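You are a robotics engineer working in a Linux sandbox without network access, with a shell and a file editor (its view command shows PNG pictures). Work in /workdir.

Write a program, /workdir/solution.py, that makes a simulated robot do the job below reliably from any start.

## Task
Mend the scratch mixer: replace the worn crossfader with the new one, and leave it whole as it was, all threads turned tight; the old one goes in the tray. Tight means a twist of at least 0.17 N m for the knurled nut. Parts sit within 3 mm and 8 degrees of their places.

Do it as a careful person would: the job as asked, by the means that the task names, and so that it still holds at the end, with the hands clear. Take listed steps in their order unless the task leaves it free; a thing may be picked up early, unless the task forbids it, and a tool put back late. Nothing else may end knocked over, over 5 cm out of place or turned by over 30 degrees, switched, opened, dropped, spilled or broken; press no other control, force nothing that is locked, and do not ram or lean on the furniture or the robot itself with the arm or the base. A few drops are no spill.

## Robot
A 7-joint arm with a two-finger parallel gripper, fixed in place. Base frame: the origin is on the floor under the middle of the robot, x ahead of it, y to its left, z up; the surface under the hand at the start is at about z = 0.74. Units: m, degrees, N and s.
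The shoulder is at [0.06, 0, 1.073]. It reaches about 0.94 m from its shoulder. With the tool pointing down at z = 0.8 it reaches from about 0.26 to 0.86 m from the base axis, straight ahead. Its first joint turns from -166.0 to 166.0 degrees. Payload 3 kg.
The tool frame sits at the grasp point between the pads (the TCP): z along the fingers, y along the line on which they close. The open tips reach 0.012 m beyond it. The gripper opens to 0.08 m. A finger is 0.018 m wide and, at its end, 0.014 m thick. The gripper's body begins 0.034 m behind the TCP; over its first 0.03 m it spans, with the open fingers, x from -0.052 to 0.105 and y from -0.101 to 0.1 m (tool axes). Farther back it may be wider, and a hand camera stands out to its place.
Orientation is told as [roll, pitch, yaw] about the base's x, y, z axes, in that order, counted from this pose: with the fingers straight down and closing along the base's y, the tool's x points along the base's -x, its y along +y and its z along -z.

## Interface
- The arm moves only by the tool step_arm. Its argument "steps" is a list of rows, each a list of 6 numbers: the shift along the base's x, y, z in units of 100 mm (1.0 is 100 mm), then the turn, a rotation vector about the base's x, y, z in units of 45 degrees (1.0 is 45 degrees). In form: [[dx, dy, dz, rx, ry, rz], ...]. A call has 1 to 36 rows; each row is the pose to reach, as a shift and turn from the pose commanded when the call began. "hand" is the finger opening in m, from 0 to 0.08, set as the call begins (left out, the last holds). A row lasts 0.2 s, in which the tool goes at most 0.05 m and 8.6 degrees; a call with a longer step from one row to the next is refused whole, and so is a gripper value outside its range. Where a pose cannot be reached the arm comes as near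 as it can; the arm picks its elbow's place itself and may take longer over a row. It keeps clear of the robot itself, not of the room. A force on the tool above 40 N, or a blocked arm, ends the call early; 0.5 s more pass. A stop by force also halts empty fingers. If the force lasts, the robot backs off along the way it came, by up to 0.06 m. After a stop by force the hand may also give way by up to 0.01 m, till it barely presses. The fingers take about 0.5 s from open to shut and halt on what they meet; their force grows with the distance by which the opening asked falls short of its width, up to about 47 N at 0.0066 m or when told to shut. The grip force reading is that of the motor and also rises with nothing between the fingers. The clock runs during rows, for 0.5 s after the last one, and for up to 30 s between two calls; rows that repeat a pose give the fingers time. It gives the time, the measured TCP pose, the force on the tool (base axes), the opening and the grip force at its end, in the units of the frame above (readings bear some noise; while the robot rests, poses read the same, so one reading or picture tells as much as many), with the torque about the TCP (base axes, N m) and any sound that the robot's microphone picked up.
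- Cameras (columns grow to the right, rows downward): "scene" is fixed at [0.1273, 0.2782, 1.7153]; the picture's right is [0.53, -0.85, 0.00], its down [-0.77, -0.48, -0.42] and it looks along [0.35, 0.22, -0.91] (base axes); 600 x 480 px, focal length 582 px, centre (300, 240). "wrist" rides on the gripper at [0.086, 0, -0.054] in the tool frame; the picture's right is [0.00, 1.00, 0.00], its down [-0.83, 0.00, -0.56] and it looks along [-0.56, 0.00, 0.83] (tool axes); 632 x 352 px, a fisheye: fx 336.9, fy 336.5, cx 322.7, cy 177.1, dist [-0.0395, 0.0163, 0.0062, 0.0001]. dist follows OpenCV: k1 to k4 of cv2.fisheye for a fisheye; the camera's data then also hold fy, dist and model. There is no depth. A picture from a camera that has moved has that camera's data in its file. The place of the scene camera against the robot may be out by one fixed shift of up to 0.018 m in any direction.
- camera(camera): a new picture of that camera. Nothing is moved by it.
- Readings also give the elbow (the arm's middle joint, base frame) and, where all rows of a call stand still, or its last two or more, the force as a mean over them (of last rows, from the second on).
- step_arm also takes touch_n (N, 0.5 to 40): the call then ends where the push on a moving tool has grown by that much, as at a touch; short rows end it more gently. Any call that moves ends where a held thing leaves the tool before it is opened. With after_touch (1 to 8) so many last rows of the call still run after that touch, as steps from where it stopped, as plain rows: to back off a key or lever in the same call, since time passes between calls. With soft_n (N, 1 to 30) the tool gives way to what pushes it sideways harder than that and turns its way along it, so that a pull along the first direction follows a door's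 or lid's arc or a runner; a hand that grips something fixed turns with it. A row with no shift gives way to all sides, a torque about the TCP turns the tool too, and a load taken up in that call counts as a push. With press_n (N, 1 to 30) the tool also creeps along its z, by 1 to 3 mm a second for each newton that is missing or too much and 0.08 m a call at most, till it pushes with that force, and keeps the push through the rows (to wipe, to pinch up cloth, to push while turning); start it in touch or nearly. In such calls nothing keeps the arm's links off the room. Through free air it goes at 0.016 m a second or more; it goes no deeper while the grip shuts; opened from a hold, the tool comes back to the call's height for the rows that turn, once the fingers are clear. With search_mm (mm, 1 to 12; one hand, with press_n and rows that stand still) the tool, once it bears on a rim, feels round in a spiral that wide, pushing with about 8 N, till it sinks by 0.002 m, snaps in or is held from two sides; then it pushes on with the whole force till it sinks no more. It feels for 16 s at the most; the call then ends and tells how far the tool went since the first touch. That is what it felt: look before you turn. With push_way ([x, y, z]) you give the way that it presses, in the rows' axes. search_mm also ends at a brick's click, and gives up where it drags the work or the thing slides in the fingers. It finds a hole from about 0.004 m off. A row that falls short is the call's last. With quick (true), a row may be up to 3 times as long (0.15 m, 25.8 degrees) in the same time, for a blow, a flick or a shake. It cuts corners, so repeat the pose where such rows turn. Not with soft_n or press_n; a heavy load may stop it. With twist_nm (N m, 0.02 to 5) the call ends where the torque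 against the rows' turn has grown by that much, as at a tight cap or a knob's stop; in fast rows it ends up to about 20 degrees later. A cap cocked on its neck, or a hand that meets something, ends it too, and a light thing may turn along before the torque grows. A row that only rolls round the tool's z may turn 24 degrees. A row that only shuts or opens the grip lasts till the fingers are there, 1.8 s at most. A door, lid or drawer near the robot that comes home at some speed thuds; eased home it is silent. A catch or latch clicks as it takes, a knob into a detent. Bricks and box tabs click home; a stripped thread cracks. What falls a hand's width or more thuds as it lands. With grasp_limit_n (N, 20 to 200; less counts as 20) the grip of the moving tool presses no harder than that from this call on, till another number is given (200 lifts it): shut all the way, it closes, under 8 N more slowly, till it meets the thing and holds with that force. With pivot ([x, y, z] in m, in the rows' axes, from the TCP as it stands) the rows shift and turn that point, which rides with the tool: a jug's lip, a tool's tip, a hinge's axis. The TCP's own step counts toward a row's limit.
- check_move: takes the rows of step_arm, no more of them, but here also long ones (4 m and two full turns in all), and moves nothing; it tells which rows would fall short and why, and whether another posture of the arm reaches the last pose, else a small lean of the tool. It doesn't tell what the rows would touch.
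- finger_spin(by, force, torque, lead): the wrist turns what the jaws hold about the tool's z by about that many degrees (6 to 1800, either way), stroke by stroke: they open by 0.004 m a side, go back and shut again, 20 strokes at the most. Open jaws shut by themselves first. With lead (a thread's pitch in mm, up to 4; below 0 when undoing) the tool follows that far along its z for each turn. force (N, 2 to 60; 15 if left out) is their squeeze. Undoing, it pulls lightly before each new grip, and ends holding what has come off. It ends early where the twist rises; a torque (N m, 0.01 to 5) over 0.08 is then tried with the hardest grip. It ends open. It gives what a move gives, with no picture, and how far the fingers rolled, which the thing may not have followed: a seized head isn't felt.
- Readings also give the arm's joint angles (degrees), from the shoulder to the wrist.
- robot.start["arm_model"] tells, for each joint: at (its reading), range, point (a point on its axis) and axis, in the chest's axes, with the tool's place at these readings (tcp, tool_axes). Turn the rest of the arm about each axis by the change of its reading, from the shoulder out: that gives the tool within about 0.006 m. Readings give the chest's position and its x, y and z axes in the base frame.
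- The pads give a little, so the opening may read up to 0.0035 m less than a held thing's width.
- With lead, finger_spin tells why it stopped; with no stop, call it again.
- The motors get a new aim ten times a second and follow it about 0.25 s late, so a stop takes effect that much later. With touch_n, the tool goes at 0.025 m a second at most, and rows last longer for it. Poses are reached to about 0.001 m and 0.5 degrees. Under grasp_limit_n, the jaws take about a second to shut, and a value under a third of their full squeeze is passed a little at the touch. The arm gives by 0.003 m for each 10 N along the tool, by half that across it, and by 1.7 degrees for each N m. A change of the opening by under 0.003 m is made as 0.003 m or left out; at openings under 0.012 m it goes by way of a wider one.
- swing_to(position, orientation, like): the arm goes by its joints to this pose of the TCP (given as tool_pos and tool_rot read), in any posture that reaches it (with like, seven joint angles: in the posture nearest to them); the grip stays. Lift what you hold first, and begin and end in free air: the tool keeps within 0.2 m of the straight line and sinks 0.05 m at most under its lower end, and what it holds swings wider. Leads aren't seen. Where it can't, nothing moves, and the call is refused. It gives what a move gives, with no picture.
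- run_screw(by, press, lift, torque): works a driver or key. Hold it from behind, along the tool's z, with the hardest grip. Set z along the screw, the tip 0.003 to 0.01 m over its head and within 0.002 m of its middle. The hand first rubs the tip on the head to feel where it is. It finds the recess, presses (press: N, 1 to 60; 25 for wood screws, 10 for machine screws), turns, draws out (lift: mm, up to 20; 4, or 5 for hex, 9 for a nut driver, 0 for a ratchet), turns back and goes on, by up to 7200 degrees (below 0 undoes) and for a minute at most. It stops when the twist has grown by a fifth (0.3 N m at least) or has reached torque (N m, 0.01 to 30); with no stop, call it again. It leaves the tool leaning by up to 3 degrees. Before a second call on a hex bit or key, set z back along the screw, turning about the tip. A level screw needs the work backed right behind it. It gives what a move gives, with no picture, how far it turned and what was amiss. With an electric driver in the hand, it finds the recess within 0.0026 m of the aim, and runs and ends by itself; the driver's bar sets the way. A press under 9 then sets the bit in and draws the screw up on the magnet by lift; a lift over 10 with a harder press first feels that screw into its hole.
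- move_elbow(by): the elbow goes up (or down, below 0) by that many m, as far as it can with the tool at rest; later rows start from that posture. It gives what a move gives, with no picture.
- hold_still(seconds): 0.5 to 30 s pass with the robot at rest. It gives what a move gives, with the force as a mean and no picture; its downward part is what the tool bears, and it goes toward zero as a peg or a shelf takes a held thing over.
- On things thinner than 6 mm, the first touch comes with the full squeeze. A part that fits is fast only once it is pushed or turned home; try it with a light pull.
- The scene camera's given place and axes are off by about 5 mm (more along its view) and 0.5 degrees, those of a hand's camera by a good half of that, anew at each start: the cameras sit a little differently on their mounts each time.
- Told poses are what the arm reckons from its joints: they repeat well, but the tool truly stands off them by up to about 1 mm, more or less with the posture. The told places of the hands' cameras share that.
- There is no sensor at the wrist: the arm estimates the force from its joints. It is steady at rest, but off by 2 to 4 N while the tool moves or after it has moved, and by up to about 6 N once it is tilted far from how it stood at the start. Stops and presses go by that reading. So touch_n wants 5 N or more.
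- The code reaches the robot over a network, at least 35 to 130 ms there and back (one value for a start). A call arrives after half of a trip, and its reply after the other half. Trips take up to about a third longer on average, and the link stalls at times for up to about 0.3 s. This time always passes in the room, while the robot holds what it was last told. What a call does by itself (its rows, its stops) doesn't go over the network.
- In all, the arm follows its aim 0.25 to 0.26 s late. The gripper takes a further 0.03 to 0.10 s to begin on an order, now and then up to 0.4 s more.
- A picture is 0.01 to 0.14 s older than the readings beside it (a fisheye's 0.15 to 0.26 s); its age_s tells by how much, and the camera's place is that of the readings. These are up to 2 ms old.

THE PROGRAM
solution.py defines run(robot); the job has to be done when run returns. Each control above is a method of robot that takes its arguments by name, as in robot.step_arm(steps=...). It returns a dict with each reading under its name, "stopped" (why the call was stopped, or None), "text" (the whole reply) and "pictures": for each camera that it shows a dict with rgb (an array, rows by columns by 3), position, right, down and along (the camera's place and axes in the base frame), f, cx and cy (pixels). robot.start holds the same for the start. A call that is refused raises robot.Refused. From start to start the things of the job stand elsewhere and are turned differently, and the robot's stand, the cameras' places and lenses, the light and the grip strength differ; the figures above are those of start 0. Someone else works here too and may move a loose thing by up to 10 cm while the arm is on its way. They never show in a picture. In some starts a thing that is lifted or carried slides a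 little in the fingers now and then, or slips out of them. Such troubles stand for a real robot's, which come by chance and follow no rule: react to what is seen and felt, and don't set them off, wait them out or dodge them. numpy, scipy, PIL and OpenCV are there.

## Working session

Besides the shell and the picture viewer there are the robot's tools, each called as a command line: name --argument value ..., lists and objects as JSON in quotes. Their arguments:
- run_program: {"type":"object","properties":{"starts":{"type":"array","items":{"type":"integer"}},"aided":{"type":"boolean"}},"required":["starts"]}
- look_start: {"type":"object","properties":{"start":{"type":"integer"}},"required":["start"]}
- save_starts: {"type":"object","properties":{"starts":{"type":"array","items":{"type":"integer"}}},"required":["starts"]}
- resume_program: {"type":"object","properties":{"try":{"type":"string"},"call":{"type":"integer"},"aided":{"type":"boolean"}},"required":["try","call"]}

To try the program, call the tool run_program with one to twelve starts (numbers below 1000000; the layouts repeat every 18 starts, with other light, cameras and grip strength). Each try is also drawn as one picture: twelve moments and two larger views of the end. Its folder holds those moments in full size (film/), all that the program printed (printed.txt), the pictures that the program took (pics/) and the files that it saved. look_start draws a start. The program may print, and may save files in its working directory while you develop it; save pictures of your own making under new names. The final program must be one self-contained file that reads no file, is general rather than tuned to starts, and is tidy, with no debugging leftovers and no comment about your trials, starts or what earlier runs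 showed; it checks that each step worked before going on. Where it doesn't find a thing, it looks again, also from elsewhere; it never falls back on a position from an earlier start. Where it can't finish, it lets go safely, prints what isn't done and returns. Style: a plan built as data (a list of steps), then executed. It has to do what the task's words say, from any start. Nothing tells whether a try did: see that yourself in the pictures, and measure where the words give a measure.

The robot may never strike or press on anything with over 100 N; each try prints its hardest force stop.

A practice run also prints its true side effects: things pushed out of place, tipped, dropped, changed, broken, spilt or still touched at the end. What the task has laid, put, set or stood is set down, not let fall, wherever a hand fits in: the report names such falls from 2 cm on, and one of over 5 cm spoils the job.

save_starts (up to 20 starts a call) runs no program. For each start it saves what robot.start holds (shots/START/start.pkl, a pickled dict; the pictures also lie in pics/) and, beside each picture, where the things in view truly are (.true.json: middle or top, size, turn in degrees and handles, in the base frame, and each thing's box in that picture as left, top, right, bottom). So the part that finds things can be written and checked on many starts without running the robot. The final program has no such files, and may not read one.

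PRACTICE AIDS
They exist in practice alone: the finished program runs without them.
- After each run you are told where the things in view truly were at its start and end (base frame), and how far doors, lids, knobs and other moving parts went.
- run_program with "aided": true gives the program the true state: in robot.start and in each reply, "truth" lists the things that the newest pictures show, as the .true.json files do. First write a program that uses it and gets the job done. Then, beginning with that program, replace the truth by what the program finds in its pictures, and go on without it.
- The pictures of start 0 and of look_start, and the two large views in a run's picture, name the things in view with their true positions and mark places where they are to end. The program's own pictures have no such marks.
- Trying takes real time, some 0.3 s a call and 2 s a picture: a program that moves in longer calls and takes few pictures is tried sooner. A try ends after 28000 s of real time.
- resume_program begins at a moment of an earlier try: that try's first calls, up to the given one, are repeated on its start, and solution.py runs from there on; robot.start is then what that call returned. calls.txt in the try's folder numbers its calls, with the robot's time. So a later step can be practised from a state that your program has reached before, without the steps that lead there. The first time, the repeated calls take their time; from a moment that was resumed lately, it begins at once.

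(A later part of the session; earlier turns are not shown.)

```bash
cd /workdir; ls; ls src dev old; cat runs/059_start104/log.txt | cut -c1-200 | tail -120
```

```text
build.sh
dev
old
pics
runs
shots
solution.py
src
start0
dev:
after.py
cal0.npy
cals.pkl
conf.py
drag.py
e1.py
e10.py
e11.py
e12.py
e13.py
e2.py
e3.py
e4.py
e5.py
e6.py
e7.py
e8.py
e9.py
edge.py
exp_torque.py
fail.py
hold.py
hook.py
inject.py
lg.sh
lib.py
maptest.py
meas.py
offl.py
onedge.py
onholder.py
ramp.py
regr.py
res.py
show.py
sub.py
t.py
trims.pkl
twist.py
vis.py

old:
final_045.py
src_017
src_023
src_025
src_033
src_035
src_038
src_039
src_042
src_045
src_052
src_058

src:
a_head.py
b_shapes.py
c_eye.py
d_bench.py
e_arm.py
f_parts.py
g_shop.py
h_hand.py
i_job.py
[434  679.2] chose cost 0.30 (best 0.30) (513.9 82.6 755.0 yaw -164.7 tilt 179.9) wind -39
[435  682.9]    x3 {'hand': 0.0605} [513.6, 82.9, 809.4] [0.1, 0.2, 15.1] F [0.2, 0.2, 2.0] gap 60.9 J 32 17 -19 143 17 20 -17 
[436  682.9]    view 111 wrist
[436  682.9] shows cover True 0.49 [] (514.3 82.9 740.0 yaw -164.9 tilt 0.1) 
[437  684.1]    x2 {'hand': 0.0605} [514.6, 83.3, 809.4] [0.0, 0.2, 15.1] F [-0.5, -0.3, 2.1] gap 60.9 J 32 18 -19 143 17 20 -17 
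[438  688.4]    x19 {'touch_n': 7} [515.1, 83.1, 755.4] [0.0, 0.2, 15.1] F [-0.6, 0.0, 1.2] gap 60.9 J 27 27 -12 140 23 14 -22 
[439  690.0]    x1 {'hand': 0} [514.8, 82.7, 755.2] [0.0, -0.2, 15.0] F [0.2, 0.5, 1.1] gap 39.4 J 26 27 -12 141 24 13 -22 
[440  690.0]    view 112 wrist
[440  690.0] in hand cover False [0.24, 0.26, 0.29] off [0.4 0.  0.2] [0. 0. 0.] 
[440  690.0] !!!!! SETBACK the cover is not rightly between the fingers
[441  691.5]    x1 {'hand': 0.0554} [514.8, 82.7, 755.2] [0.0, -0.2, 15.0] F [0.3, 0.5, 1.1] gap 55.8 J 26 27 -11 141 24 13 -22 
[442  693.9]    x9  [514.4, 82.4, 865.8] [0.0, -0.3, 15.0] F [-0.5, 0.1, 0.7] gap 55.8 J 35 8 -24 145 7 27 -10 
[443  693.9] chose cost 0.02 (best 0.02) (514.3 82.9 865.0 yaw -170.8 tilt 180.0) wind -45
[444  694.9]    x2 {'hand': 0.08} [514.3, 82.6, 865.3] [0.0, -0.2, 9.4] F [0.0, -0.1, 0.8] gap 79.6 J 36 8 -24 145 7 27 -4 
[445  694.9]    view 113 wrist
[445  694.9] sightings cover [('0.46', '(513.8 82.7 740.0 yaw 15.1 tilt 0.0)')]
[445  694.9] shows cover True 0.46 ['0.46', '0.38', '0.38'] (513.8 82.7 740.0 yaw -164.9 tilt 0.1) 
[446  694.9] chose cost 0.29 (best 0.29) (513.8 82.7 755.0 yaw -164.9 tilt 179.9) wind -39
[447  698.5]    x3 {'hand': 0.0605} [513.9, 82.5, 809.7] [0.1, 0.0, 14.9] F [-0.2, -0.7, 1.2] gap 60.5 J 31 17 -18 143 16 20 -16 
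[448  698.5]    view 114 wrist
[448  698.5] shows cover True 0.48 [] (514.0 83.0 740.0 yaw -164.9 tilt 0.1) 
[449  699.7]    x2 {'hand': 0.0605} [513.8, 83.5, 809.9] [0.1, -0.1, 14.8] F [0.3, -0.9, 1.1] gap 60.5 J 31 17 -18 143 16 20 -16 
[450  704.0]    x19 {'touch_n': 7} [514.0, 83.2, 755.5] [0.1, 0.0, 15.3] F [0.0, 0.8, 1.5] gap 60.5 J 27 27 -12 140 25 13 -23 
[451  705.6]    x1 {'hand': 0} [514.1, 83.2, 755.4] [0.1, 0.0, 15.3] F [0.1, 0.9, 1.4] gap 39.4 J 27 27 -12 140 25 13 -23 
[452  705.6]    view 115 wrist
[452  705.6] in hand cover False [0.21, 0.27, 0.28] off [0.1 0.  0.4] [0. 0. 0.] 
[453  707.5]    x4 {'touch_n': 15} [513.8, 82.9, 764.6] [0.1, 0.0, 15.3] F [0.1, 0.2, 0.4] gap 39.4 J 28 25 -13 141 24 14 -22 
[454  709.0]    x5  [514.3, 82.7, 810.1] [0.1, 0.4, 15.2] F [0.1, 0.1, 1.1] gap 39.4 J 33 17 -19 143 17 20 -17 
[455  712.6]    x15  [555.8, 396.1, 865.2] [-0.4, 0.0, 97.8] F [0.9, 0.2, 0.2] gap 39.4 J 41 30 -2 108 1 41 -60 
[456  712.6]    view 116 wrist
[456  712.6] in hand cover True [0.15, 0.18, 0.23] off [0.1 0.  0.4] [0. 0. 0.] 
[456  712.6] mixer 0.85 (555.6 396.2 740.0 yaw -82.0 tilt 0.0) 
[457  714.1]    x2  [555.6, 396.3, 846.9] [0.1, 0.0, 98.2] F [0.5, 2.2, 0.1] gap 39.4 J 40 32 -2 108 1 39 -60 
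[458  716.7]    x14 {'touch_n': 7} [555.9, 396.2, 824.6] [0.1, 0.0, 98.2] F [-0.3, -0.1, 1.8] gap 39.4 J 40 34 -1 107 1 37 -60 stopped in row 10: TOUCH
[459  722.1]    x5 {'press_n': 8, 'search_mm': 3} [555.6, 395.1, 824.6] [-0.3, -0.1, 98.0] F [-0.1, 0.4, 1.2] gap 39.4 J 40 34 -1 108 1 36 -60 the tool went since the first touch: [-0.0005, -0.0015, 0
[459  722.1] !!!!! SETBACK the cover does not go onto its seat
[460  723.4]    x4  [555.1, 394.6, 865.0] [-0.3, -0.1, 98.0] F [0.9, 0.7, 0.8] gap 39.4 J 39 29 -1 108 1 41 -60 
[461  724.4]    x2  [554.9, 395.7, 864.6] [-0.3, -0.1, 98.0] F [0.9, 0.9, 0.8] gap 39.4 J 40 30 -1 108 1 41 -60 
[462  724.4]    view 117 wrist
[462  724.4] in hand cover True [0.17, 0.2, 0.24] off [0.1 0.  0.4] [0. 0. 0.] 
[462  724.4] mixer 0.83 (555.5 396.0 740.0 yaw -82.0 tilt 0.0) 
[463  725.9]    x2  [555.5, 396.3, 846.9] [0.2, -0.1, 98.0] F [0.9, 0.1, 0.6] gap 39.4 J 39 32 -1 108 1 40 -60 
[464  728.4]    x14 {'touch_n': 7} [555.6, 396.3, 824.4] [0.2, -0.1, 98.0] F [1.0, -0.3, 1.2] gap 39.4 J 39 34 0 107 1 37 -60 stopped in row 9: TOUCH
[465  733.7]    x5 {'press_n': 8, 'search_mm': 3} [555.9, 395.3, 824.5] [-0.1, -0.2, 97.1] F [-1.0, 2.2, 1.9] gap 39.4 J 39 34 0 108 0 37 -59 the tool went since the first touch: [0.0001, -0.0011, 0.0
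[465  733.7] !!!!! SETBACK the cover does not go onto its seat
[466  735.0]    x4  [555.3, 395.0, 865.5] [-0.2, -0.2, 97.1] F [1.4, -0.7, -0.1] gap 39.4 J 38 30 0 108 0 41 -58 
[467  736.0]    x2  [555.3, 395.9, 864.9] [-0.1, -0.2, 98.2] F [-0.3, -0.9, 0.1] gap 39.4 J 38 30 0 108 0 41 -59 
[468  736.0]    view 118 wrist
[468  736.0] in hand cover False [0.17, 0.21, 0.24] off [0.1 0.  0.4] [0. 0. 0.] 
[468  736.0] mixer 0.8 (555.6 396.2 740.0 yaw -82.0 tilt 0.0) 
[469  737.5]    x2  [555.1, 396.0, 846.1] [0.0, -0.1, 98.1] F [-0.9, -0.4, 1.1] gap 39.4 J 38 32 0 108 0 39 -59 
[470  739.9]    x14 {'touch_n': 7} [555.2, 396.1, 824.4] [0.0, -0.1, 98.1] F [-0.9, 0.8, 1.0] gap 39.4 J 38 34 0 108 0 37 -59 stopped in row 9: TOUCH
[471  752.5]    x5 {'press_n': 8, 'search_mm': 3} [555.3, 394.1, 824.3] [-0.2, 0.0, 100.1] F [0.7, 1.1, 1.2] gap 39.8 J 37 34 1 108 -1 37 -60 the tool went since the first touch: [-0.0001, -0.0018, -0
[471  752.5] !!!!! SETBACK the cover does not go onto its seat
[472  753.9]    x4  [555.3, 394.0, 865.2] [-0.2, 0.0, 100.1] F [0.2, 0.1, 0.3] gap 39.8 J 36 29 1 108 -1 41 -60 
[473  754.8]    x2  [555.5, 396.5, 864.4] [-0.2, -0.1, 98.3] F [0.3, 1.0, 0.6] gap 39.8 J 37 30 1 108 -1 41 -58 
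[474  754.8]    view 119 wrist
[474  754.8] in hand cover True [0.2, 0.25, 0.27] off [0.1 0.  0.4] [0. 0. 0.] 
[474  754.8] mixer 0.81 (555.1 395.3 740.0 yaw -81.8 tilt 0.0) 
[475  756.3]    x2  [555.7, 395.6, 846.5] [0.2, 0.0, 98.3] F [0.0, -0.5, 1.2] gap 39.8 J 36 32 1 108 -1 39 -59 
[476  758.8]    x14 {'touch_n': 7} [555.4, 395.1, 824.4] [0.2, -0.1, 98.3] F [-1.2, -0.3, 1.5] gap 39.4 J 36 34 1 108 -1 37 -58 stopped in row 9: TOUCH
[477  764.2]    x5 {'press_n': 8, 'search_mm': 3} [555.3, 394.0, 824.4] [-0.3, -0.1, 98.2] F [1.7, 1.0, 1.2] gap 39.4 J 36 34 2 108 -1 36 -58 the tool went since the first touch: [0.0, -0.0011, 0.0] /
[477  764.2] !!!!! SETBACK the cover does not go onto its seat
[478  765.6]    x4  [555.4, 393.6, 865.2] [-0.3, -0.1, 98.2] F [-0.1, -0.3, 0.1] gap 39.4 J 36 29 2 109 -1 40 -58 
[479  766.6]    x2  [555.2, 395.0, 864.5] [0.2, -0.1, 98.2] F [-0.7, -0.3, 0.8] gap 39.4 J 36 30 2 108 -1 41 -58 
[480  766.6]    view 120 wrist
[480  766.6] in hand cover True [0.15, 0.2, 0.25] off [0.1 0.  0.4] [0. 0. 0.] 
[480  766.6] mixer 0.84 (555.3 395.3 740.0 yaw -81.8 tilt 0.0) 
[481  768.1]    x2  [555.0, 395.0, 846.4] [-0.2, 0.0, 98.2] F [-0.7, 1.0, 0.7] gap 39.4 J 36 32 2 108 -2 39 -58 
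[482  770.7]    x14 {'touch_n': 7} [555.7, 395.3, 824.1] [-0.1, 0.0, 98.2] F [0.7, 0.3, 2.0] gap 39.4 J 36 34 2 108 -2 37 -58 stopped in row 10: TOUCH
[483  775.9]    x5 {'press_n': 8, 'search_mm': 3} [555.3, 394.0, 824.2] [-0.6, -0.2, 98.0] F [0.5, 2.0, 1.8] gap 39.4 J 35 34 2 108 -2 36 -57 the tool went since the first touch: [-0.0004, -0.0013, 0.
[483  775.9] !!!!! SETBACK the cover does not go onto its seat
[484  777.3]    x4  [555.2, 393.9, 865.0] [-0.6, -0.2, 98.0] F [0.4, 0.1, 1.6] gap 39.4 J 35 29 3 109 -2 40 -57 
[485  778.3]    x2  [555.4, 394.9, 864.6] [-0.1, -0.2, 98.0] F [0.2, 0.2, 1.1] gap 39.4 J 35 30 3 108 -2 41 -57 
[486  778.3]    view 121 wrist
[486  778.3] in hand cover False [0.23, 0.27, 0.21] off [0.1 0.  0.4] [0. 0. 0.] 
[486  778.3] mixer 0.86 (555.1 395.4 740.0 yaw -81.8 tilt 0.0) 
[487  779.8]    x2  [554.9, 396.0, 846.6] [-0.1, -0.2, 98.0] F [0.1, -0.1, 0.9] gap 39.4 J 35 32 3 108 -2 39 -57 
[488  782.4]    x14 {'touch_n': 7} [555.3, 395.5, 824.3] [-0.1, -0.2, 98.0] F [0.0, 1.0, 1.9] gap 39.4 J 35 34 3 108 -3 37 -57 stopped in row 10: TOUCH
[489  787.7]    x5 {'press_n': 8, 'search_mm': 3} [555.2, 394.0, 824.2] [-0.3, -0.1, 98.1] F [1.3, 0.2, 2.5] gap 39.4 J 35 34 3 108 -3 36 -57 the tool went since the first touch: [-0.0002, -0.0015, 0.
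[489  787.7] !!!!! SETBACK the cover does not go onto its seat
[490  789.1]    x4  [555.0, 393.7, 865.5] [-0.2, -0.1, 97.6] F [0.4, 0.5, 0.6] gap 39.4 J 34 29 4 109 -3 41 -57 
[491  790.0]    x2  [554.7, 395.1, 865.0] [0.1, -0.1, 98.0] F [-0.8, -0.1, 0.4] gap 39.4 J 34 30 4 108 -3 41 -57 
[492  790.0]    view 122 wrist
[492  790.0] in hand cover True [0.17, 0.22, 0.24] off [-1.6 -0.2 -0.1] [ 0.2 -0.3  0.2] 
[492  790.0] mixer 0.86 (555.3 395.5 740.0 yaw -81.8 tilt 0.0) 
[493  791.5]    x2  [555.9, 394.2, 846.1] [0.1, 0.5, 98.0] F [-0.1, -0.6, 1.0] gap 39.4 J 34 32 4 108 -3 40 -56 
[494  794.1]    x14 {'touch_n': 7} [555.7, 395.0, 824.1] [-0.1, 0.0, 98.2] F [-0.4, -0.1, 2.8] gap 39.4 J 34 34 4 108 -4 37 -57 stopped in row 10: TOUCH
[495  799.5]    x5 {'press_n': 8, 'search_mm': 3} [555.0, 394.1, 824.1] [0.0, -0.1, 98.2] F [0.8, 1.0, 1.9] gap 39.4 J 34 34 4 108 -4 37 -57 the tool went since the first touch: [-0.0008, -0.0009, 0.0
[495  799.5] !!!!! SETBACK the cover does not go onto its seat
[496  800.9]    x4  [554.7, 393.8, 865.5] [0.0, -0.1, 98.1] F [0.2, 0.4, 0.3] gap 39.4 J 33 29 5 108 -3 41 -57 
[497  801.8]    x2  [555.3, 395.4, 865.2] [0.0, -0.1, 98.2] F [1.2, 1.2, 0.6] gap 39.4 J 33 30 5 108 -3 41 -57 
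[498  801.8]    view 123 wrist
[498  801.8] in hand cover True [0.21, 0.18, 0.23] off [-1.6 -0.2 -0.1] [ 0.2 -0.3  0.2] 
[498  801.8] mixer 0.81 (555.1 393.6 740.0 yaw -81.3 tilt 0.0) 
[499  803.3]    x2  [554.6, 391.9, 846.1] [-0.1, 0.4, 98.7] F [-1.1, 0.9, 0.5] gap 39.4 J 33 31 4 108 -4 39 -57 
[500  804.9]    x14 {'touch_n': 7} [555.0, 392.3, 838.0] [0.1, 0.1, 98.7] F [-0.1, 1.3, 1.1] gap 39.4 J 33 32 5 108 -4 38 -57 stopped in row 5: TOUCH
[501  810.3]    x5 {'press_n': 8, 'search_mm': 3} [555.7, 394.1, 823.9] [0.1, 0.2, 98.5] F [-0.4, 0.4, 2.7] gap 39.4 J 33 34 5 108 -5 37 -56 the tool went since the first touch: [0.0003, 0.0019, -0.01
[501  810.3] !!!!! SETBACK the cover does not go onto its seat
[502  811.6]    x4  [555.5, 394.0, 865.4] [0.1, 0.2, 98.5] F [-0.5, 0.4, 0.5] gap 39.4 J 33 30 5 108 -4 41 -57 
[503  812.6]    x2  [555.5, 394.0, 865.4] [0.1, 0.2, 98.5] F [-0.5, 0.5, 0.5] gap 39.4 J 33 30 5 108 -4 41 -57 
[504  812.6]    view 124 wrist
[504  812.6] in hand cover True [0.19, 0.18, 0.22] off [-1.6 -0.2 -0.1] [ 0.2 -0.3  0.2] 
[504  812.6] mixer 0.83 (555.0 395.1 740.0 yaw -81.7 tilt 0.0) 
[505  814.1]    x2  [555.6, 394.1, 846.0] [0.1, 0.2, 98.5] F [-0.4, -0.4, 1.2] gap 39.4 J 33 32 5 108 -5 39 -56 
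[506  816.7]    x14 {'touch_n': 7} [555.4, 394.1, 824.1] [0.1, 0.2, 98.5] F [-0.8, 0.2, 2.5] gap 39.4 J 33 34 5 108 -5 37 -56 stopped in row 10: TOUCH
[507  823.2]    x5 {'press_n': 8, 'search_mm': 3} [555.3, 395.0, 824.3] [-0.2, 0.0, 99.3] F [0.4, 1.3, 1.0] gap 39.4 J 32 34 6 108 -6 37 -56 the tool went since the first touch: [-0.0002, 0.0009, 0.00
[507  823.2] !!!!! SETBACK the cover does not go onto its seat
[507  823.2] ===== let go
[508  824.5]    x4  [554.8, 394.8, 864.8] [-0.2, 0.0, 99.4] F [-0.3, -0.1, 0.8] gap 39.4 J 32 30 7 108 -5 41 -57 
[509  824.5] chose cost 0.32 (best 0.32) (654.1 102.1 754.9 yaw -164.8 tilt 179.7) wind -39
[510  828.5]    x15  [653.8, 101.7, 810.3] [0.1, 0.1, 15.3] F [0.2, 0.1, 1.3] gap 39.4 J 20 32 -11 114 11 33 -13 
[511  828.5]    view 125 wrist
[511  828.5] in hand cover True [0.2, 0.19, 0.22] off [-1.6 -0.2 -0.1] [ 0.2 -0.3  0.2] 
[512  830.2]    x3  [654.3, 101.9, 779.5] [0.1, 0.1, 15.4] F [0.0, 0.1, 1.1] gap 39.4 J 20 36 -10 113 12 30 -13 
[513  833.1]    x12 {'touch_n': 7} [654.2, 101.8, 755.2] [0.1, 0.1, 15.3] F [-0.1, -0.2, 1.8] gap 39.4 J 19 40 -9 112 12 28 -14 stopped in row 11: TOUCH
[514  834.0]    x1 {'hand': 0.0605} [654.0, 102.9, 755.2] [0.1, 0.6, 15.4] F [0.1, -0.1, 1.7] gap 60.5 J 19 40 -9 112 12 29 -13 
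[515  835.6]    x5  [654.3, 102.5, 810.1] [0.1, 0.6, 15.4] F [-0.5, 0.4, 1.4] gap 60.5 J 20 33 -10 114 10 34 -12 
[516  836.5]    x1 {'hand': 0.0765} [654.4, 102.5, 810.2] [0.1, 0.6, 15.4] F [-0.5, 0.4, 1.5] gap 76.5 J 20 33 -10 114 10 34 -12 
[517  838.1]    x5  [653.9, 102.3, 864.9] [0.1, 0.6, 15.4] F [-1.0, -0.4, 1.8] gap 76.5 J 21 26 -11 115 8 39 -11 
```

```bash
cd /workdir; cat src/i_job.py; cat build.sh
```

```text
# ------------------------------------------------------------------ work on the mixer

STROKE = 125  # a stroke of the wrist goes this far to either side of its middle
STROKES = 10  # enough for the length of a stud's thread
PITCH, THREAD = 0.0008, 0.005  # of the studs, and how far a nut travels on them
NUT_FREE, NUT_LIGHT, NUT_FIRM = 0.033, 0.022, 0.016  # openings of the fingers
TIGHT = 0.3  # N m; well over what the task asks, as the arm's sense of twist is rough


def twirl(shop, nut, way, squeeze, strokes):
    """Turn the nut between the fingers stroke by stroke: way 1 undoes it, way -1 does it up."""
    arm, lowest = shop.arm, (shop.seat_of(nut) @ nut.top_grip.frame)[2, 3]
    for _ in range(strokes):
        arm.roll(-way * STROKE, NUT_FREE)
        level = np.clip(arm.aim[2, 3] + way * PITCH * STROKE / 180, lowest, lowest + THREAD)
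        arm.roll(way * STROKE, squeeze, level - arm.aim[2, 3])
    arm.roll(0, NUT_FREE)


def unseat(shop, part):
    """Take a part off the mixer."""
    arm = shop.arm
    if not shop.on_seat(part):
        raise Setback(f"the {part.name} is not on its seat")
    grasp(shop, part, part.top_grip)
    if part.is_nut():
        twirl(shop, part, 1, NUT_FIRM, STROKES)
        arm.fingers(0, part.grip.force)
    draw_up(shop, part, part.fit.entry + 0.008, part.fit.push + 5)
    arm.rise(0.02)


def insert(shop, part):
    """Bring the load down on its seat, feel it in and push it home."""
    arm = shop.arm
    shop.over_seat(part)
    if not part.held_well():
        raise Setback(f"the {part.name} has slid in the fingers")
    tool = shop.seat_of(part) @ inverse(part.hold)
    thread = THREAD if part.is_nut() else 0.0

    def height():
        return arm.pose[2, 3] - tool[2, 3] - thread

    arm.travel(raised(tool, part.fit.entry + 0.008))
    arm.feel(raised(tool, -0.005))
    if height() > 0.002:
        arm.press(part.fit.push, search_mm=3)
    if height() > 0.003:
        raise Setback(f"the {part.name} does not go onto its seat")
    if not part.is_nut():
        arm.press(part.fit.push)


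def run_down(shop, nut):
    """Spin the nut in the fingers down its thread with a light grip."""
    shop.arm.roll(-STROKE, NUT_LIGHT)
    shop.arm.unload()
    nut.seated = True
    twirl(shop, nut, -1, NUT_LIGHT, STROKES - 1)


def tighten(shop, nut):
    """Turn a nut that is down with a firm grip, then feel that it takes the twist."""
    arm = shop.arm
    nut.pose = shop.seat_of(nut)
    grasp(shop, nut, nut.top_grip)
    for strokes in 3, 1, 1, 1, 1, 1:
        twirl(shop, nut, -1, NUT_FIRM, strokes)
        if arm.takes_twist(TIGHT):
            arm.fingers(nut.top_grip.opening)
            return
    raise Setback(f"the {nut.name} does not get tight")


def check_seat(shop, part):
    shop.arm.rise(0.03)
    if shop.standoff(part, shop.over_seat(part)) > 0.002:
        view = shop.look(shop.mixer @ tool_at((0, 0, 0.13), 100))
        shop.track_mixer(view)
        if shop.standoff(part, view) > 0.002:
            raise Setback(f"the {part.name} is not home")


# ------------------------------------------------------------------ the steps of the job

def survey(shop):
    wide = shop.map_bench(shop.calibrate([shop.find_mixer()]))[:2]

    def sighted(part):
        return [sighting for view in wide
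                for sighting in shop.sightings(part, view, place_of(shop.mixer), 0.45)]

    holder = shop.parts["holder"]
    if shop.shows(wide[0], holder, sighted(holder)):
        shop.bench.forget(holder.placed())
    for part in shop.parts["tray"], shop.parts["new fader"]:
        part.pose = max(sighted(part), key=score_of, default=(0, None))[1]
        shop.locate(part)
        shop.bench.forget(part.placed())


def pick_up(shop, part, leeway=1.0):
    """Get a part into the hand from wherever it is.

    One that lies is taken so as to tip it, unless that is more awkward than the leeway.
    """
    if shop.arm.load is part:
        return
    if not part.seated:
        shop.locate(part)
    if part.seated:
        unseat(shop, part)
        return
    rest = part.rest_like(part.pose)
    if not (rest.tipping and take(shop, part, [rest.tipping], leeway)):
        take(shop, part, [variant for grip in rest.grips for variant in variants(grip)])


def set_aside(shop, part):
    for leeway in 1.0, 2.5, BUMP, 2 * BUMP:
        if part.needs_stand() and shop.arm.load is not part and not shop.stands():
            set_aside(shop, shop.parts["right nut"])
        pick_up(shop, part, leeway)
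        park(shop)
        if part.upright():
            return
    raise Setback(f"the {part.name} does not stay upright")


def scrap(shop, part):
    if not (part.seated or shop.arm.load) and shop.in_tray(part):
        return
    pick_up(shop, part, leeway=0)
    shop.locate(shop.parts["tray"])
    set_down(shop, spot_in_tray(shop), on_table=False)
    if not shop.in_tray(part):
        raise Setback(f"the {part.name} is not in the tray")


def fit(shop, part):
    pick_up(shop, part)
    if not part.held_well():
        set_aside(shop, part)
        pick_up(shop, part)
    insert(shop, part)
    if part.is_nut():
        run_down(shop, part)
        check_seat(shop, part)
        tighten(shop, part)
    else:
        let_go(shop)
        part.seated = True
    check_seat(shop, part)


def stand_clear(shop):
    shop.arm.travel(overview(bearing(place_of(shop.mixer))))


PLAN = [
    ("find the mixer, the tray and the new fader", survey),
    ("pull off the cap", set_aside, "cap"),
    ("undo the right nut", set_aside, "right nut"),
    ("stand the new fader up", set_aside, "new fader"),
    ("undo the left nut", set_aside, "left nut"),
    ("lift off the cover", set_aside, "cover"),
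    ("put the worn fader in the tray", scrap, "worn fader"),
    ("plug in the new fader", fit, "new fader"),
    ("put the cover back", fit, "cover"),
    ("do the left nut up tight", fit, "left nut"),
    ("do the right nut up tight", fit, "right nut"),
    ("push the cap on", fit, "cap"),
    ("take the hand away", stand_clear),
]
ATTEMPTS = 14


def withdraw(arm):
    """Get up from the work; fingers that carry nothing let go first."""
    if not arm.load and arm.gap < 0.077:
        arm.fingers(min(arm.gap + 0.016, 0.08))
    arm.rise(max(CRUISE_Z - arm.aim[2, 3], 0.005))


def attempt(shop, title, action, *names):
    """Carry out one step, beginning afresh after a setback; tells whether it is done."""
    for count in range(ATTEMPTS):
        try:
            if count:
                withdraw(shop.arm)
            action(shop, *[shop.parts[name] for name in names])
            return True
        except (Setback, shop.arm.robot.Refused) as trouble:
            print(f"{title}: {trouble}")
    return False


def give_up(shop):
    withdraw(shop.arm)
    if shop.arm.load:
        set_down(shop, free_spot(shop))
        withdraw(shop.arm)


def run(robot):
    shop = Workshop(robot)
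    for index, step in enumerate(PLAN):
        if not attempt(shop, *step):
            attempt(shop, "let go", give_up)
            print("Not done:", "; ".join(title for title, *_ in PLAN[index:]))
            return
    print("Done: the new fader is in, the mixer is whole and the worn fader is in the tray.")
#!/bin/bash
cd /workdir
if [ "$1" = final ]; then cat src/[a-z]_*.py > solution.py; else cat src/[a-z]_*.py dev/hook.py $1 > solution.py; fi
python3 -c "import ast;ast.parse(open('solution.py').read())" && wc -l solution.py
```

```bash
cd /workdir; cat dev/after.py; grep -n "DROP\|SETBACK\|=====" runs/059_start104/log.txt | cut -c1-160; grep -n "in hand cover" runs/059_start104/log.txt | head -20 | cut -c1-200
```

```text
import sys
exec(open('/workdir/dev/t.py').read())
import re
ims=[];labs=[]
for a in sys.argv[1:]:
    run,pat,idx=a.split(':')
    log=open(f'/workdir/runs/{run}/log.txt').read().split(pat,1)[1]
    ns=[int(x) for x in re.findall(r'view (\d+)',log)]
    for i in idx.split(','):
        n=ns[int(i)]; v=V(run,n); ims.append(np.uint8(np.clip((v.rgb-2)*200/np.percentile(v.rgb,99),0,255))[...,::-1].copy()); labs.append(f'{run} {n}')
sheet(ims,2,labels=labs)
1:[  0    0.0] ===== find the mixer, the tray and the new fader
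44:[ 29   56.4] ===== pull off the cap
64:[ 44   80.0] ===== undo the right nut
106:[ 81  168.8] ===== stand the new fader up
163:[122  223.2] >>>>> DROP new fader (476.1 161.5 771.4 yaw -159.9 tilt 0.2)
165:[123  224.5] !!!!! SETBACK the new fader slipped out of the fingers
209:[155  269.5] >>>>> DROP new fader (517.8 36.5 753.6 yaw -165.2 tilt 89.9)
211:[156  270.8] !!!!! SETBACK the new fader slipped out of the fingers
246:[181  302.9] ===== undo the left nut
288:[218  390.6] ===== lift off the cover
308:[233  414.0] ===== put the worn fader in the tray
336:[253  439.2] ===== plug in the new fader
367:[275  470.6] ===== put the cover back
385:[288  490.6] >>>>> DROP cover (581.5 342.5 850.6 yaw -94.7 tilt 0.3)
387:[289  491.8] !!!!! SETBACK the cover slipped out of the fingers
446:[326  537.6] !!!!! SETBACK the cover is not to be found
500:[360  588.2] !!!!! SETBACK the cover is not to be found
585:[418  661.7] !!!!! SETBACK the cover has slid in the fingers
616:[440  690.0] !!!!! SETBACK the cover is not rightly between the fingers
642:[459  722.1] !!!!! SETBACK the cover does not go onto its seat
651:[465  733.7] !!!!! SETBACK the cover does not go onto its seat
660:[471  752.5] !!!!! SETBACK the cover does not go onto its seat
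669:[477  764.2] !!!!! SETBACK the cover does not go onto its seat
678:[483  775.9] !!!!! SETBACK the cover does not go onto its seat
687:[489  787.7] !!!!! SETBACK the cover does not go onto its seat
696:[495  799.5] !!!!! SETBACK the cover does not go onto its seat
705:[501  810.3] !!!!! SETBACK the cover does not go onto its seat
714:[507  823.2] !!!!! SETBACK the cover does not go onto its seat
715:[507  823.2] ===== let go
301:[228  407.3] in hand cover True [0.18, 0.64, 0.64] off [ 0.2  0.  -0.2] [0. 0. 0.] 
381:[285  484.6] in hand cover True [0.78, 0.8, 0.8] off [ 0.3  0.  -1. ] [0. 0. 0.] 
533:[382  615.6] in hand cover True [0.58, 0.76, 0.32] off [ 0.5  0.  -0.1] [0. 0. 0.] 
539:[387  622.2] in hand cover True [0.32, 0.84, 0.83] off [ 0.5  0.  -0.1] [0. 0. 0.] 
578:[414  655.1] in hand cover True [0.5, 0.79, 0.8] off [-0.1  0.  -0.6] [0. 0. 0.] 
583:[418  661.7] in hand cover True [0.78, 0.32, 0.65] off [-1.1 -0.   0.6] [0.1 1.  0. ] 
590:[422  667.2] in hand cover True [0.76, 0.89, 0.89] off [-1.1 -0.   0.6] [0.1 1.  0. ] 
615:[440  690.0] in hand cover False [0.24, 0.26, 0.29] off [0.4 0.  0.2] [0. 0. 0.] 
632:[452  705.6] in hand cover False [0.21, 0.27, 0.28] off [0.1 0.  0.4] [0. 0. 0.] 
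637:[456  712.6] in hand cover True [0.15, 0.18, 0.23] off [0.1 0.  0.4] [0. 0. 0.] 
646:[462  724.4] in hand cover True [0.17, 0.2, 0.24] off [0.1 0.  0.4] [0. 0. 0.] 
655:[468  736.0] in hand cover False [0.17, 0.21, 0.24] off [0.1 0.  0.4] [0. 0. 0.] 
664:[474  754.8] in hand cover True [0.2, 0.25, 0.27] off [0.1 0.  0.4] [0. 0. 0.] 
673:[480  766.6] in hand cover True [0.15, 0.2, 0.25] off [0.1 0.  0.4] [0. 0. 0.] 
682:[486  778.3] in hand cover False [0.23, 0.27, 0.21] off [0.1 0.  0.4] [0. 0. 0.] 
691:[492  790.0] in hand cover True [0.17, 0.22, 0.24] off [-1.6 -0.2 -0.1] [ 0.2 -0.3  0.2] 
700:[498  801.8] in hand cover True [0.21, 0.18, 0.23] off [-1.6 -0.2 -0.1] [ 0.2 -0.3  0.2] 
709:[504  812.6] in hand cover True [0.19, 0.18, 0.22] off [-1.6 -0.2 -0.1] [ 0.2 -0.3  0.2] 
720:[511  828.5] in hand cover True [0.2, 0.19, 0.22] off [-1.6 -0.2 -0.1] [ 0.2 -0.3  0.2] 
```

```bash
cd /workdir; cat src/f_parts.py src/g_shop.py
```

```text
# ------------------------------------------------------------------ the things of the job

UPRIGHT, LEANING, ON_SIDE, ON_TOP = np.eye(4), turn(x=47), turn(x=90), turn(x=180)
ON_BROAD_SIDE, ON_STAND = ON_SIDE @ turn(z=90), shift(z=0.005)
HALF_TURN, FULL_TURN = range(0, 180, 20), range(0, 360, 20)

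# A grip: the tool's pose in the part's frame, the part's width, the opening before, the force,
# the tilt in which the part is put down with it, and a cost that ranks it among the others.
Grip = namedtuple("Grip", "frame width opening force down cost")
# A rest: a tilt, the turns in which it looks unlike, the grips from above that move the part,
# and the leaning grip that tips it toward standing upright.
Rest = namedtuple("Rest", "tilt yaws grips tipping")
# A fit: the part's pose on the mixer, how far above that it first meets it, and its push.
Fit = namedtuple("Fit", "seat entry push")


def grip_on(down, y, z, yaw, width, lean=0, force=25):
    """A grip, given in millimetres from the origin of the part as it is put down."""
    frame = inverse(down) @ tool_at((0, y / 1000, z / 1000), yaw, lean)
    return Grip(frame, width / 1000, min(width + 21, 80) / 1000, force, down, 0.003 * width)


def second_best(grip, cost=1.5, **changes):
    return grip._replace(cost=grip.cost + cost, **changes)


def off_middle(grips, by):
    """The grips moved toward either end of the part."""
    return [second_best(grip, frame=shift(x / 1000) @ grip.frame)
            for grip in grips for x in (-by, by)]


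def variants(grip):
    """A grip from above and, for a part that is hemmed in, narrow, shallow and leaning forms."""
    narrow = second_best(grip, opening=min(grip.opening, grip.width + 0.01))
    leaning = [grip.frame @ shift(-0.002 * way, 0, 0.003) @ turn(y=30 * way) @ shift(z=-0.006)
               for way in (-1, 1)]
    return [grip, narrow, second_best(narrow, frame=grip.frame @ shift(z=-0.006)),
            *[second_best(narrow, BUMP, frame=frame) for frame in leaning]]


def both_ways(down, y, z, yaw, width):
    return [grip_on(down, y, z, yaw + half, width) for half in (0, 180)]


def fader_rests():
    tipping = grip_on(UPRIGHT, 6, 11, -90, 73.5, lean=-38)
    by_edges = off_middle(both_ways(LEANING, -5, 9, 0, 24), 19)
    across = [grip._replace(opening=0.04) for grip in both_ways(ON_SIDE, -7, 15, 0, 13.5)]
    return [Rest(ON_STAND, HALF_TURN, [grip_on(UPRIGHT, 0, 14, 180, 21.5, force=45)], None),
            Rest(LEANING, FULL_TURN, by_edges + both_ways(LEANING, -5, 9, 90, 73.5), tipping),
            Rest(ON_SIDE, FULL_TURN, across + both_ways(ON_SIDE, -7, 8, 90, 73.5), tipping)]


def nut_rests():
    return [Rest(UPRIGHT, [0], [grip_on(UPRIGHT, 0, 16, 180, 24)], None),
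            Rest(LEANING, FULL_TURN, both_ways(LEANING, -7, 11, 90, 24),
                 grip_on(UPRIGHT, 0, 16, -90, 24, lean=-15)),
            Rest(ON_SIDE, FULL_TURN, both_ways(ON_SIDE, -10, 3, 90, 24),
                 grip_on(UPRIGHT, 6.5, 17.5, -90, 24, lean=-34)),
            Rest(ON_TOP, [0], both_ways(ON_TOP, 0, 0, 90, 24),
                 grip_on(ON_SIDE, 3.5, 5.5, -90, 24, lean=-34))]


def cap_rests():
    upright = [grip_on(UPRIGHT, 0, 14, 90, 14.7, force=35),
               second_best(grip_on(UPRIGHT, 0, 14, 180, 23.5))]
    return [Rest(UPRIGHT, HALF_TURN, upright, None),
            Rest(ON_SIDE, FULL_TURN, both_ways(ON_SIDE, -6, 5, 90, 14.7),
                 grip_on(UPRIGHT, 6.5, 17.5, -90, 14.7, lean=-34)),
            Rest(ON_BROAD_SIDE, FULL_TURN, both_ways(ON_BROAD_SIDE, -8, 7, 90, 23.5),
                 grip_on(turn(z=90), 11, 17.5, -90, 23.5, lean=-34))]


def cover_rests():
    """Flat, or canted with either long edge on something else."""
    holds = [(UPRIGHT, [grip_on(UPRIGHT, 0, 15, 180, 39.5)])]
    holds += [(turn(x=25 * side), both_ways(turn(x=25 * side), -3.8 * side, 12, 0, 42))
              for side in (-1, 1)]
    return [Rest(tilt, HALF_TURN, grips + off_middle(grips, 40), None) for tilt, grips in holds]


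class Part:
    """A thing, the ways in which it can rest (upright first), and what is known of it.

    It is seated on the mixer, or held (hold is its pose in the tool frame), or loose at pose.
    A close look has to score more than sure to count as a sight of it. Misses are the places
    where the hand has reached for it in vain.
    """

    def __init__(self, name, shape, colour, rests, fit=None, seated=True, sure=0.53):
        self.name, self.shape, self.colour, self.rests = name, shape, colour, rests
        self.fit, self.seated, self.sure = fit, seated, sure
        self.top_grip = rests[0].grips[0] if fit else None
        self.pose = self.hold = self.grip = None
        self.misses = []

    def placed(self):
        return self.shape.at(self.pose)

    def is_nut(self):
        return self.name.endswith("nut")

    def needs_stand(self):
        return self.name == "new fader"

    def misses_at(self, pose):
        return sum(apart(place_of(pose), place) < 0.015 for place in self.misses)

    def may_be_at(self, pose):
        """After two misses, whatever is seen at a place is taken for something else."""
        return self.misses_at(pose) < 2

    def rest_like(self, pose):
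        return max(self.rests, key=lambda rest: rest.tilt[2, :3] @ pose[2, :3])

    def upright(self):
        return self.pose[2, 2] > 0.9

    def held_well(self):
        """Tells whether it sits in the fingers as it has to for going onto the mixer."""
        slide = self.hold @ self.top_grip.frame
        return (self.grip is self.top_grip and np.linalg.norm(place_of(slide)) < 0.006
                and angle_between(slide[:3, 2], UP) < 8)


def make_parts():
    fader_fit = Fit(shift(z=MIXER_TOP), 0.010, 26)
    parts = [
        Part("cap", draw_cap(), "grey", cap_rests(), Fit(shift(z=0.075), 0.010, 15)),
        Part("cover", draw_cover(), "red", cover_rests(), Fit(shift(z=MIXER_TOP), 0.028, 8)),
        Part("worn fader", draw_fader("rust", "any"), "rust", fader_rests(), fader_fit, sure=0.42),
        Part("new fader", draw_fader("steel", "board"), "grey", fader_rests(), fader_fit,
             seated=False),
        Part("tray", draw_tray(), "yellow", [Rest(UPRIGHT, HALF_TURN, [], None)],
             seated=False, sure=0.35),
        Part("holder", draw_holder(), "wood", [Rest(UPRIGHT, HALF_TURN, [], None)], seated=False),
    ]
    parts += [Part(f"{side} nut", draw_nut(), "grey", nut_rests(),
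                   Fit(shift(x, 0, COVER_TOP), 0.010, 6))
              for side, x in (("left", -0.051), ("right", 0.051))]
    return {part.name: part for part in parts}


# ------------------------------------------------------------------ knowing where things are

# Tool places and yaws in the mixer's frame from which the hand camera's mounting is worked out.
CLOSE_UPS = [((0.07, -0.02, 0.15), 45), ((0.0, 0.0, 0.125), 90),
             ((-0.07, -0.02, 0.15), 135), ((0.0, 0.0, 0.13), 180)]
NEAREST, FARTHEST = 0.3, 0.95  # the distances from the robot between which things are sought
EXPECTED, UNLIKELY = 0.07, -0.1  # added to the score of a pose that is as expected, or askew


def overview(azimuth, from_behind=False):
    radius, yaw = (0.6, azimuth + 140) if from_behind else (0.39, azimuth)
    return tool_at(radius * heading(azimuth) + (TABLE_Z + 0.35) * UP, yaw)


class Workshop:
    """The arm, the mixer, the parts and the room around them."""

    def __init__(self, robot):
        self.arm = Arm(robot)
        self.parts = make_parts()
        self.trim = np.eye(4)
        self.mixer = self.bench = self.snag = None

    def look(self, tool=None, wide_open=False, **options):
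        """A view from the hand camera, from this pose if one is given."""
        if wide_open and not self.arm.load:
            options["hand"] = 0.08
        if tool is not None:
            self.arm.travel(tool, **options)
        view = View(self.arm.picture("wrist"), self.trim,
                    draw_fingers(self.arm.gap).at(self.arm.pose))
        part = self.arm.load
        if part is None:
            return view
        self.see_hold(part, view)
        return view.behind(part.shape.at(self.arm.pose @ part.hold))

    def see_hold(self, part, view):
        """Note how a part now sits in the fingers; tells whether it is seen there."""
        tool = self.arm.pose

        def fitted(x, z, pitch, leeway=1.0):
            return edge_fit([view], part.shape, tool @ shift(x, 0, z) @ turn(y=pitch) @ part.hold,
                            leeway * np.array([0.004, 0.0007, 0.004, 1, 6, 1]), axes=tool[:3, :3])

        best = max((fitted(0, z, 0) for z in (0, 0.004)), key=support_of)
        if support_of(best) < 0.6:
            best = max((fitted(x, z, pitch) for x in (-0.006, 0, 0.006)
                        for z in (-0.004, 0.003, 0.01) for pitch in (-15, 0, 15)), key=support_of)
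        seen, support = inverse(tool) @ best[0], support_of(best)
        moved = np.linalg.norm(place_of(seen) - place_of(part.hold)) > 0.0015 \
            or np.linalg.norm(turn_between(part.hold, seen)) > 3
        if moved and support > max(0.5, support_of(fitted(0, 0, 0, 0.03)) + 0.04):
            part.hold = seen
        return support > 0.5

    def assembly(self, without=None):
        seated = [part for part in self.parts.values() if part.seated and part is not without]
        return Shape.join(draw_mixer(), *[part.shape.at(part.fit.seat) for part in seated])

    def loose(self, without=None):
        return [part for part in self.parts.values() if part.pose is not None
                and not part.seated and part not in (without, self.arm.load)]

    def stands(self):
        return [part for part in self.loose() if part.is_nut() and part.upright()]

    def seat_of(self, part):
        return self.mixer @ part.fit.seat

    def find_mixer(self):
        """Pick the mixer out in a wide view, and make sure of it from above."""
        shape, ahead = self.assembly(), bearing(place_of(self.arm.pose))
        for side in (None, 0, 40, -40, 80, -80):
            view = View(self.arm.picture("scene")) if side is None \
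                else self.look(overview(ahead + side))
            found = hunt(view, shape, [(UPRIGHT, range(0, 360, 15))], "black", TABLE_Z,
                         0.4 * heading(ahead), 0.7)
            score, pose = max(found, key=score_of, default=(0, None))
            if score > 0.4:
                view = self.look(pose @ tool_at((0, -0.04, 0.25), 90))
                score, pose = recognise(view, shape, [pose], 0.04)
                if score > 0.4:
                    self.mixer = pose
                    return view
        raise Setback("the mixer is not to be found")

    def track_mixer(self, view):
        pose, support, _ = edge_fit([view], self.assembly(), self.mixer, (0.003, 0.003, 0, 0, 0, 1))
        if support < 0.45:
            self.find_mixer()
            raise Setback("the mixer was not where it had been")
        self.mixer = pose

    def calibrate(self, views):
        views = views + [self.look(self.mixer @ tool_at(*close_up)) for close_up in CLOSE_UPS]
        mixer, support, trim = edge_fit(views, self.assembly(), self.mixer, FLAT,
                                        (8, 6, 4, 3, 2, 1, 0.7, 0.7), trim=np.eye(4))
        if support < 0.55:
            raise Setback("the views of the mixer do not agree")
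        self.mixer, self.trim = mixer, trim
        return views

    def map_bench(self, views):
        """Map what stands on the table; the things of the job are kept apart from the map."""
        ahead = bearing(place_of(self.mixer))
        wide = [self.look(overview(ahead + side)) for side in (25, -10, -45)]
        wide += [self.look(overview(ahead + side, True)) for side in (-45, -20, 10)]
        self.bench = Bench(wide + views, 0.4 * heading(ahead))
        for shape in self.things():
            self.bench.forget(shape)
        return wide

    def things(self, without=None):
        """The mixer with what is on it, then the loose parts."""
        return [self.assembly(without).at(self.mixer), *map(Part.placed, self.loose(without))]

    def grounds_at(self, part, places):
        """The colour of what a part would rest on at each place; empty beyond the table."""
        cover = self.parts["cover"]
        grounds = np.where(self.bench.table, "table", "").astype("U6")
        for other in self.loose(without=part):
            if not other.fit:
                grounds[self.bench.patch(other.placed().corners)] = other.colour
        grounds[self.bench.patch(apply(self.mixer, draw_mixer().corners))] = "black"
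        if cover.seated:
            grounds[self.bench.patch(apply(self.seat_of(cover), cover.shape.corners))] = "red"
        return grounds[tuple(np.moveaxis(self.bench.cells(places), -1, 0))]

    def ground_under(self, part, pose):
        return str(self.grounds_at(part, apply(pose, part.shape.middle())))

    def in_search_of(self, part, view):
        return view.among(Shape.join(*self.things(without=part)))

    def could_be(self, part, pose):
        """Tells whether what is seen at a pose is not known to be something else."""
        taken = [other.pose for other in self.loose(part)
                 if other.colour == part.colour and not (other.is_nut() and part.needs_stand())]
        taken += [self.seat_of(other) for other in self.parts.values() if other.seated
                  and not (part.fit and other.fit.seat[0, 3] == part.fit.seat[0, 3])]
        middle = apply(pose, part.shape.middle())
        return (part.may_be_at(pose) and all(apart(middle, place_of(p)) > 0.012 for p in taken)
                and apart(middle, apply(self.mixer, LOOKALIKES)).min() > 0.022)

    def sightings(self, part, view, near, reach):
        """The scores and poses with which a view may show the part, the likeliest first."""
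        view, found = self.in_search_of(part, view), []
        for ground, level in GROUNDS.items():
            hunted = hunt(view, part.shape, part.rests, part.colour, TABLE_Z + level, near, reach,
                          lambda places: self.grounds_at(part, places) == ground)
            found += [(score, pose) for score, pose in hunted if score > 0.4 * part.sure
                      and self.could_be(part, pose) and self.ground_under(part, pose) == ground]
        return sorted(found, key=score_of, reverse=True)

    def shows(self, view, part, others=()):
        """Tells whether the part is about where it was, or as otherwise sighted; notes where."""
        found = list(others)
        if part.pose is not None:
            score, pose = recognise(self.in_search_of(part, view), part.shape, [part.pose], 0.015)
            found.append((score + EXPECTED, pose))
        found = [(score, pose) for score, pose in found
                 if score > part.sure and part.may_be_at(pose)]
        if not found:
            return False
        pose = max(found, key=score_of)[1]
        if part.pose is not None and abs(pose[2, 2]) > 0.9:
            back = bearing((inverse(pose) @ part.pose)[:3, 0])
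            pose = pose @ turn(z=back if part.is_nut() else back - wrap(back, 180))
        part.pose = pose
        return True

    def lies_still(self, part):
        """Tells whether a part is in sight from here, and at one place in two pictures running."""
        for _ in range(2):
            before = place_of(part.pose)
            if not self.shows(self.look(), part):
                return False
            if apart(before, place_of(part.pose)) < 0.003:
                return True
        return False

    def look_at(self, place, level, sides=(0, 45, -45, 90, -90, 135)):
        """A view of a place from the handiest pose at this level, else from where the hand is."""
        outward, back = heading(bearing(place)), 0.45 * (level - CRUISE_Z)
        tools = [tool_at([*(place - back * heading(yaw) + out * outward)[:2], level], yaw)
                 for out in (0, -0.06, 0.04, -0.12) for yaw in bearing(place) + np.array(sides)]
        costs = self.awkwardness(tools, 0.08) + 0.01 * np.arange(len(tools))
        index = self.first_in_reach(tools, costs, 3 * BUMP)
        return self.look(None if index is None else tools[index], wide_open=True)

    def confirm(self, part, pose):
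        """Look closely for a part at a pose or right beside it; in doubt, from a second side."""
        place = apply(pose, part.shape.middle())
        for _ in range(2 if NEAREST < radius_of(place) < FARTHEST else 0):
            view = self.look_at(place, CRUISE_Z)
            found = self.sightings(part, view, place, 0.05)
            for _, guess in found[:2] + [(0, pose)] if part.fit else []:
                score, askew = propped(self.in_search_of(part, view), part.shape, guess)
                if self.could_be(part, askew):
                    found.append((score + UNLIKELY, askew))
            if self.shows(view, part, found):
                return True
            if all(score < 0.8 * part.sure for score, _ in found):
                break
            self.arm.shunned.append(self.arm.aim)
        return False

    def searches(self, part):
        """Wider and wider views, each with the place and the reach of a search in it."""
        if part.pose is not None:
            near = place_of(part.pose)
            for sides in (0, 30, -30), (90, 120, -90):
                yield self.look_at(near, TABLE_Z + 0.2, sides), near, 0.2
        for azimuth in bearing(place_of(self.mixer)) + np.array([-10, 25, 55, -45, -75]):
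            yield self.look(overview(azimuth), wide_open=True), 0.6 * heading(azimuth), 0.4

    def locate(self, part):
        """Find a loose part: where it was, then around there, then all over the bench."""
        if part.pose is not None:
            if part.fit and apart(place_of(part.pose), place_of(self.seat_of(part))) < 0.03:
                part.pose = self.seat_of(part)
                if self.on_seat(part):
                    return
            if self.confirm(part, part.pose):
                return
        tried = []
        for search in self.searches(part):
            for _, pose in self.sightings(part, *search)[:2]:
                if all(apart(place_of(pose), place) > 0.02 for place in tried):
                    tried.append(place_of(pose))
                    if self.confirm(part, pose):
                        return
        part.misses.clear()
        raise Setback(f"the {part.name} is not to be found")

    def in_tray(self, part):
        """See whether the tray's floor shows a good patch of the part's colour."""
        tray = self.parts["tray"]
        view = self.look_at(place_of(tray.pose), CRUISE_Z)
        floor = np.broadcast_arrays(np.linspace(-58, 58, 30)[:, None], np.linspace(-43, 43, 22), 12)
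        pixels = view.project(apply(tray.pose, np.stack(floor, -1) / 1000))
        return ((view.sample(view.match(part.colour), pixels) > 0.5).mean() > 0.06
                and (view.sample(view.match(tray.colour), pixels) > 0.5).mean() > 0.3)

    def over_seat(self, part):
        """Look at the mixer from above a part's seat, and note where it stands now."""
        tool = at_least(raised(self.seat_of(part) @ part.top_grip.frame, 0.04), CRUISE_Z)
        view = self.look(tool, wide_open=True)
        self.track_mixer(view)
        return view

    def standoff(self, part, view):
        """How far a part stands above its seat; a lot if it is not seen there."""
        seat = self.seat_of(part)
        view = view.behind(self.assembly(part).at(self.mixer))
        tries = [edge_fit([view], part.shape, raised(seat, height), (5e-4, 5e-4, 0.004, 0, 0, 0))
                 for height in np.arange(0, part.fit.entry + 0.002, 0.004)]
        pose, support, _ = max(tries, key=support_of)
        return pose[2, 3] - seat[2, 3] if support > 0.5 else np.inf

    def on_seat(self, part):
        """See whether a part is on its seat, home or not."""
        height = self.standoff(part, self.over_seat(part))
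        part.seated = height < 0.04
        if part.seated or part.pose is None:
            part.pose = raised(self.seat_of(part), height if 0.002 < height < 0.04 else 0)
        return part.seated

    def note_snag(self):
        """Fingers that are stopped twice at one place have found something that the map lacks."""
        place = place_of(self.arm.pose)
        self.arm.shunned.append(self.arm.pose)
        if self.snag is not None and apart(self.snag, place) < 0.01:
            points = apply(self.arm.pose, underside(self.arm.gap))
            self.bench.block(points[points[:, 2] < TABLE_Z + 0.03])
        self.snag = place

    def awkwardness(self, tools, opening, without=None, more=np.zeros((0, 3))):
        """For each tool pose, a cost for crowding and strain; more points may ride along."""
        tools = np.asarray(tools)
        points = np.concatenate([hand_points(tools, opening), carried(tools, more)], axis=1)
        mixer, *things = self.things(without)
        return self.bench.crowding(points, mixer, things) + self.arm.strain(tools)

    def first_in_reach(self, tools, costs, limit=np.inf):
        """Which of the tool poses in reach costs least; None if none keeps to a given limit."""
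        for index in np.argsort(costs)[:25]:
            if costs[index] < limit and self.arm.can_reach(tools[index]):
                return index
        if limit == np.inf:
            raise Setback("no pose is in reach")
        return None
```

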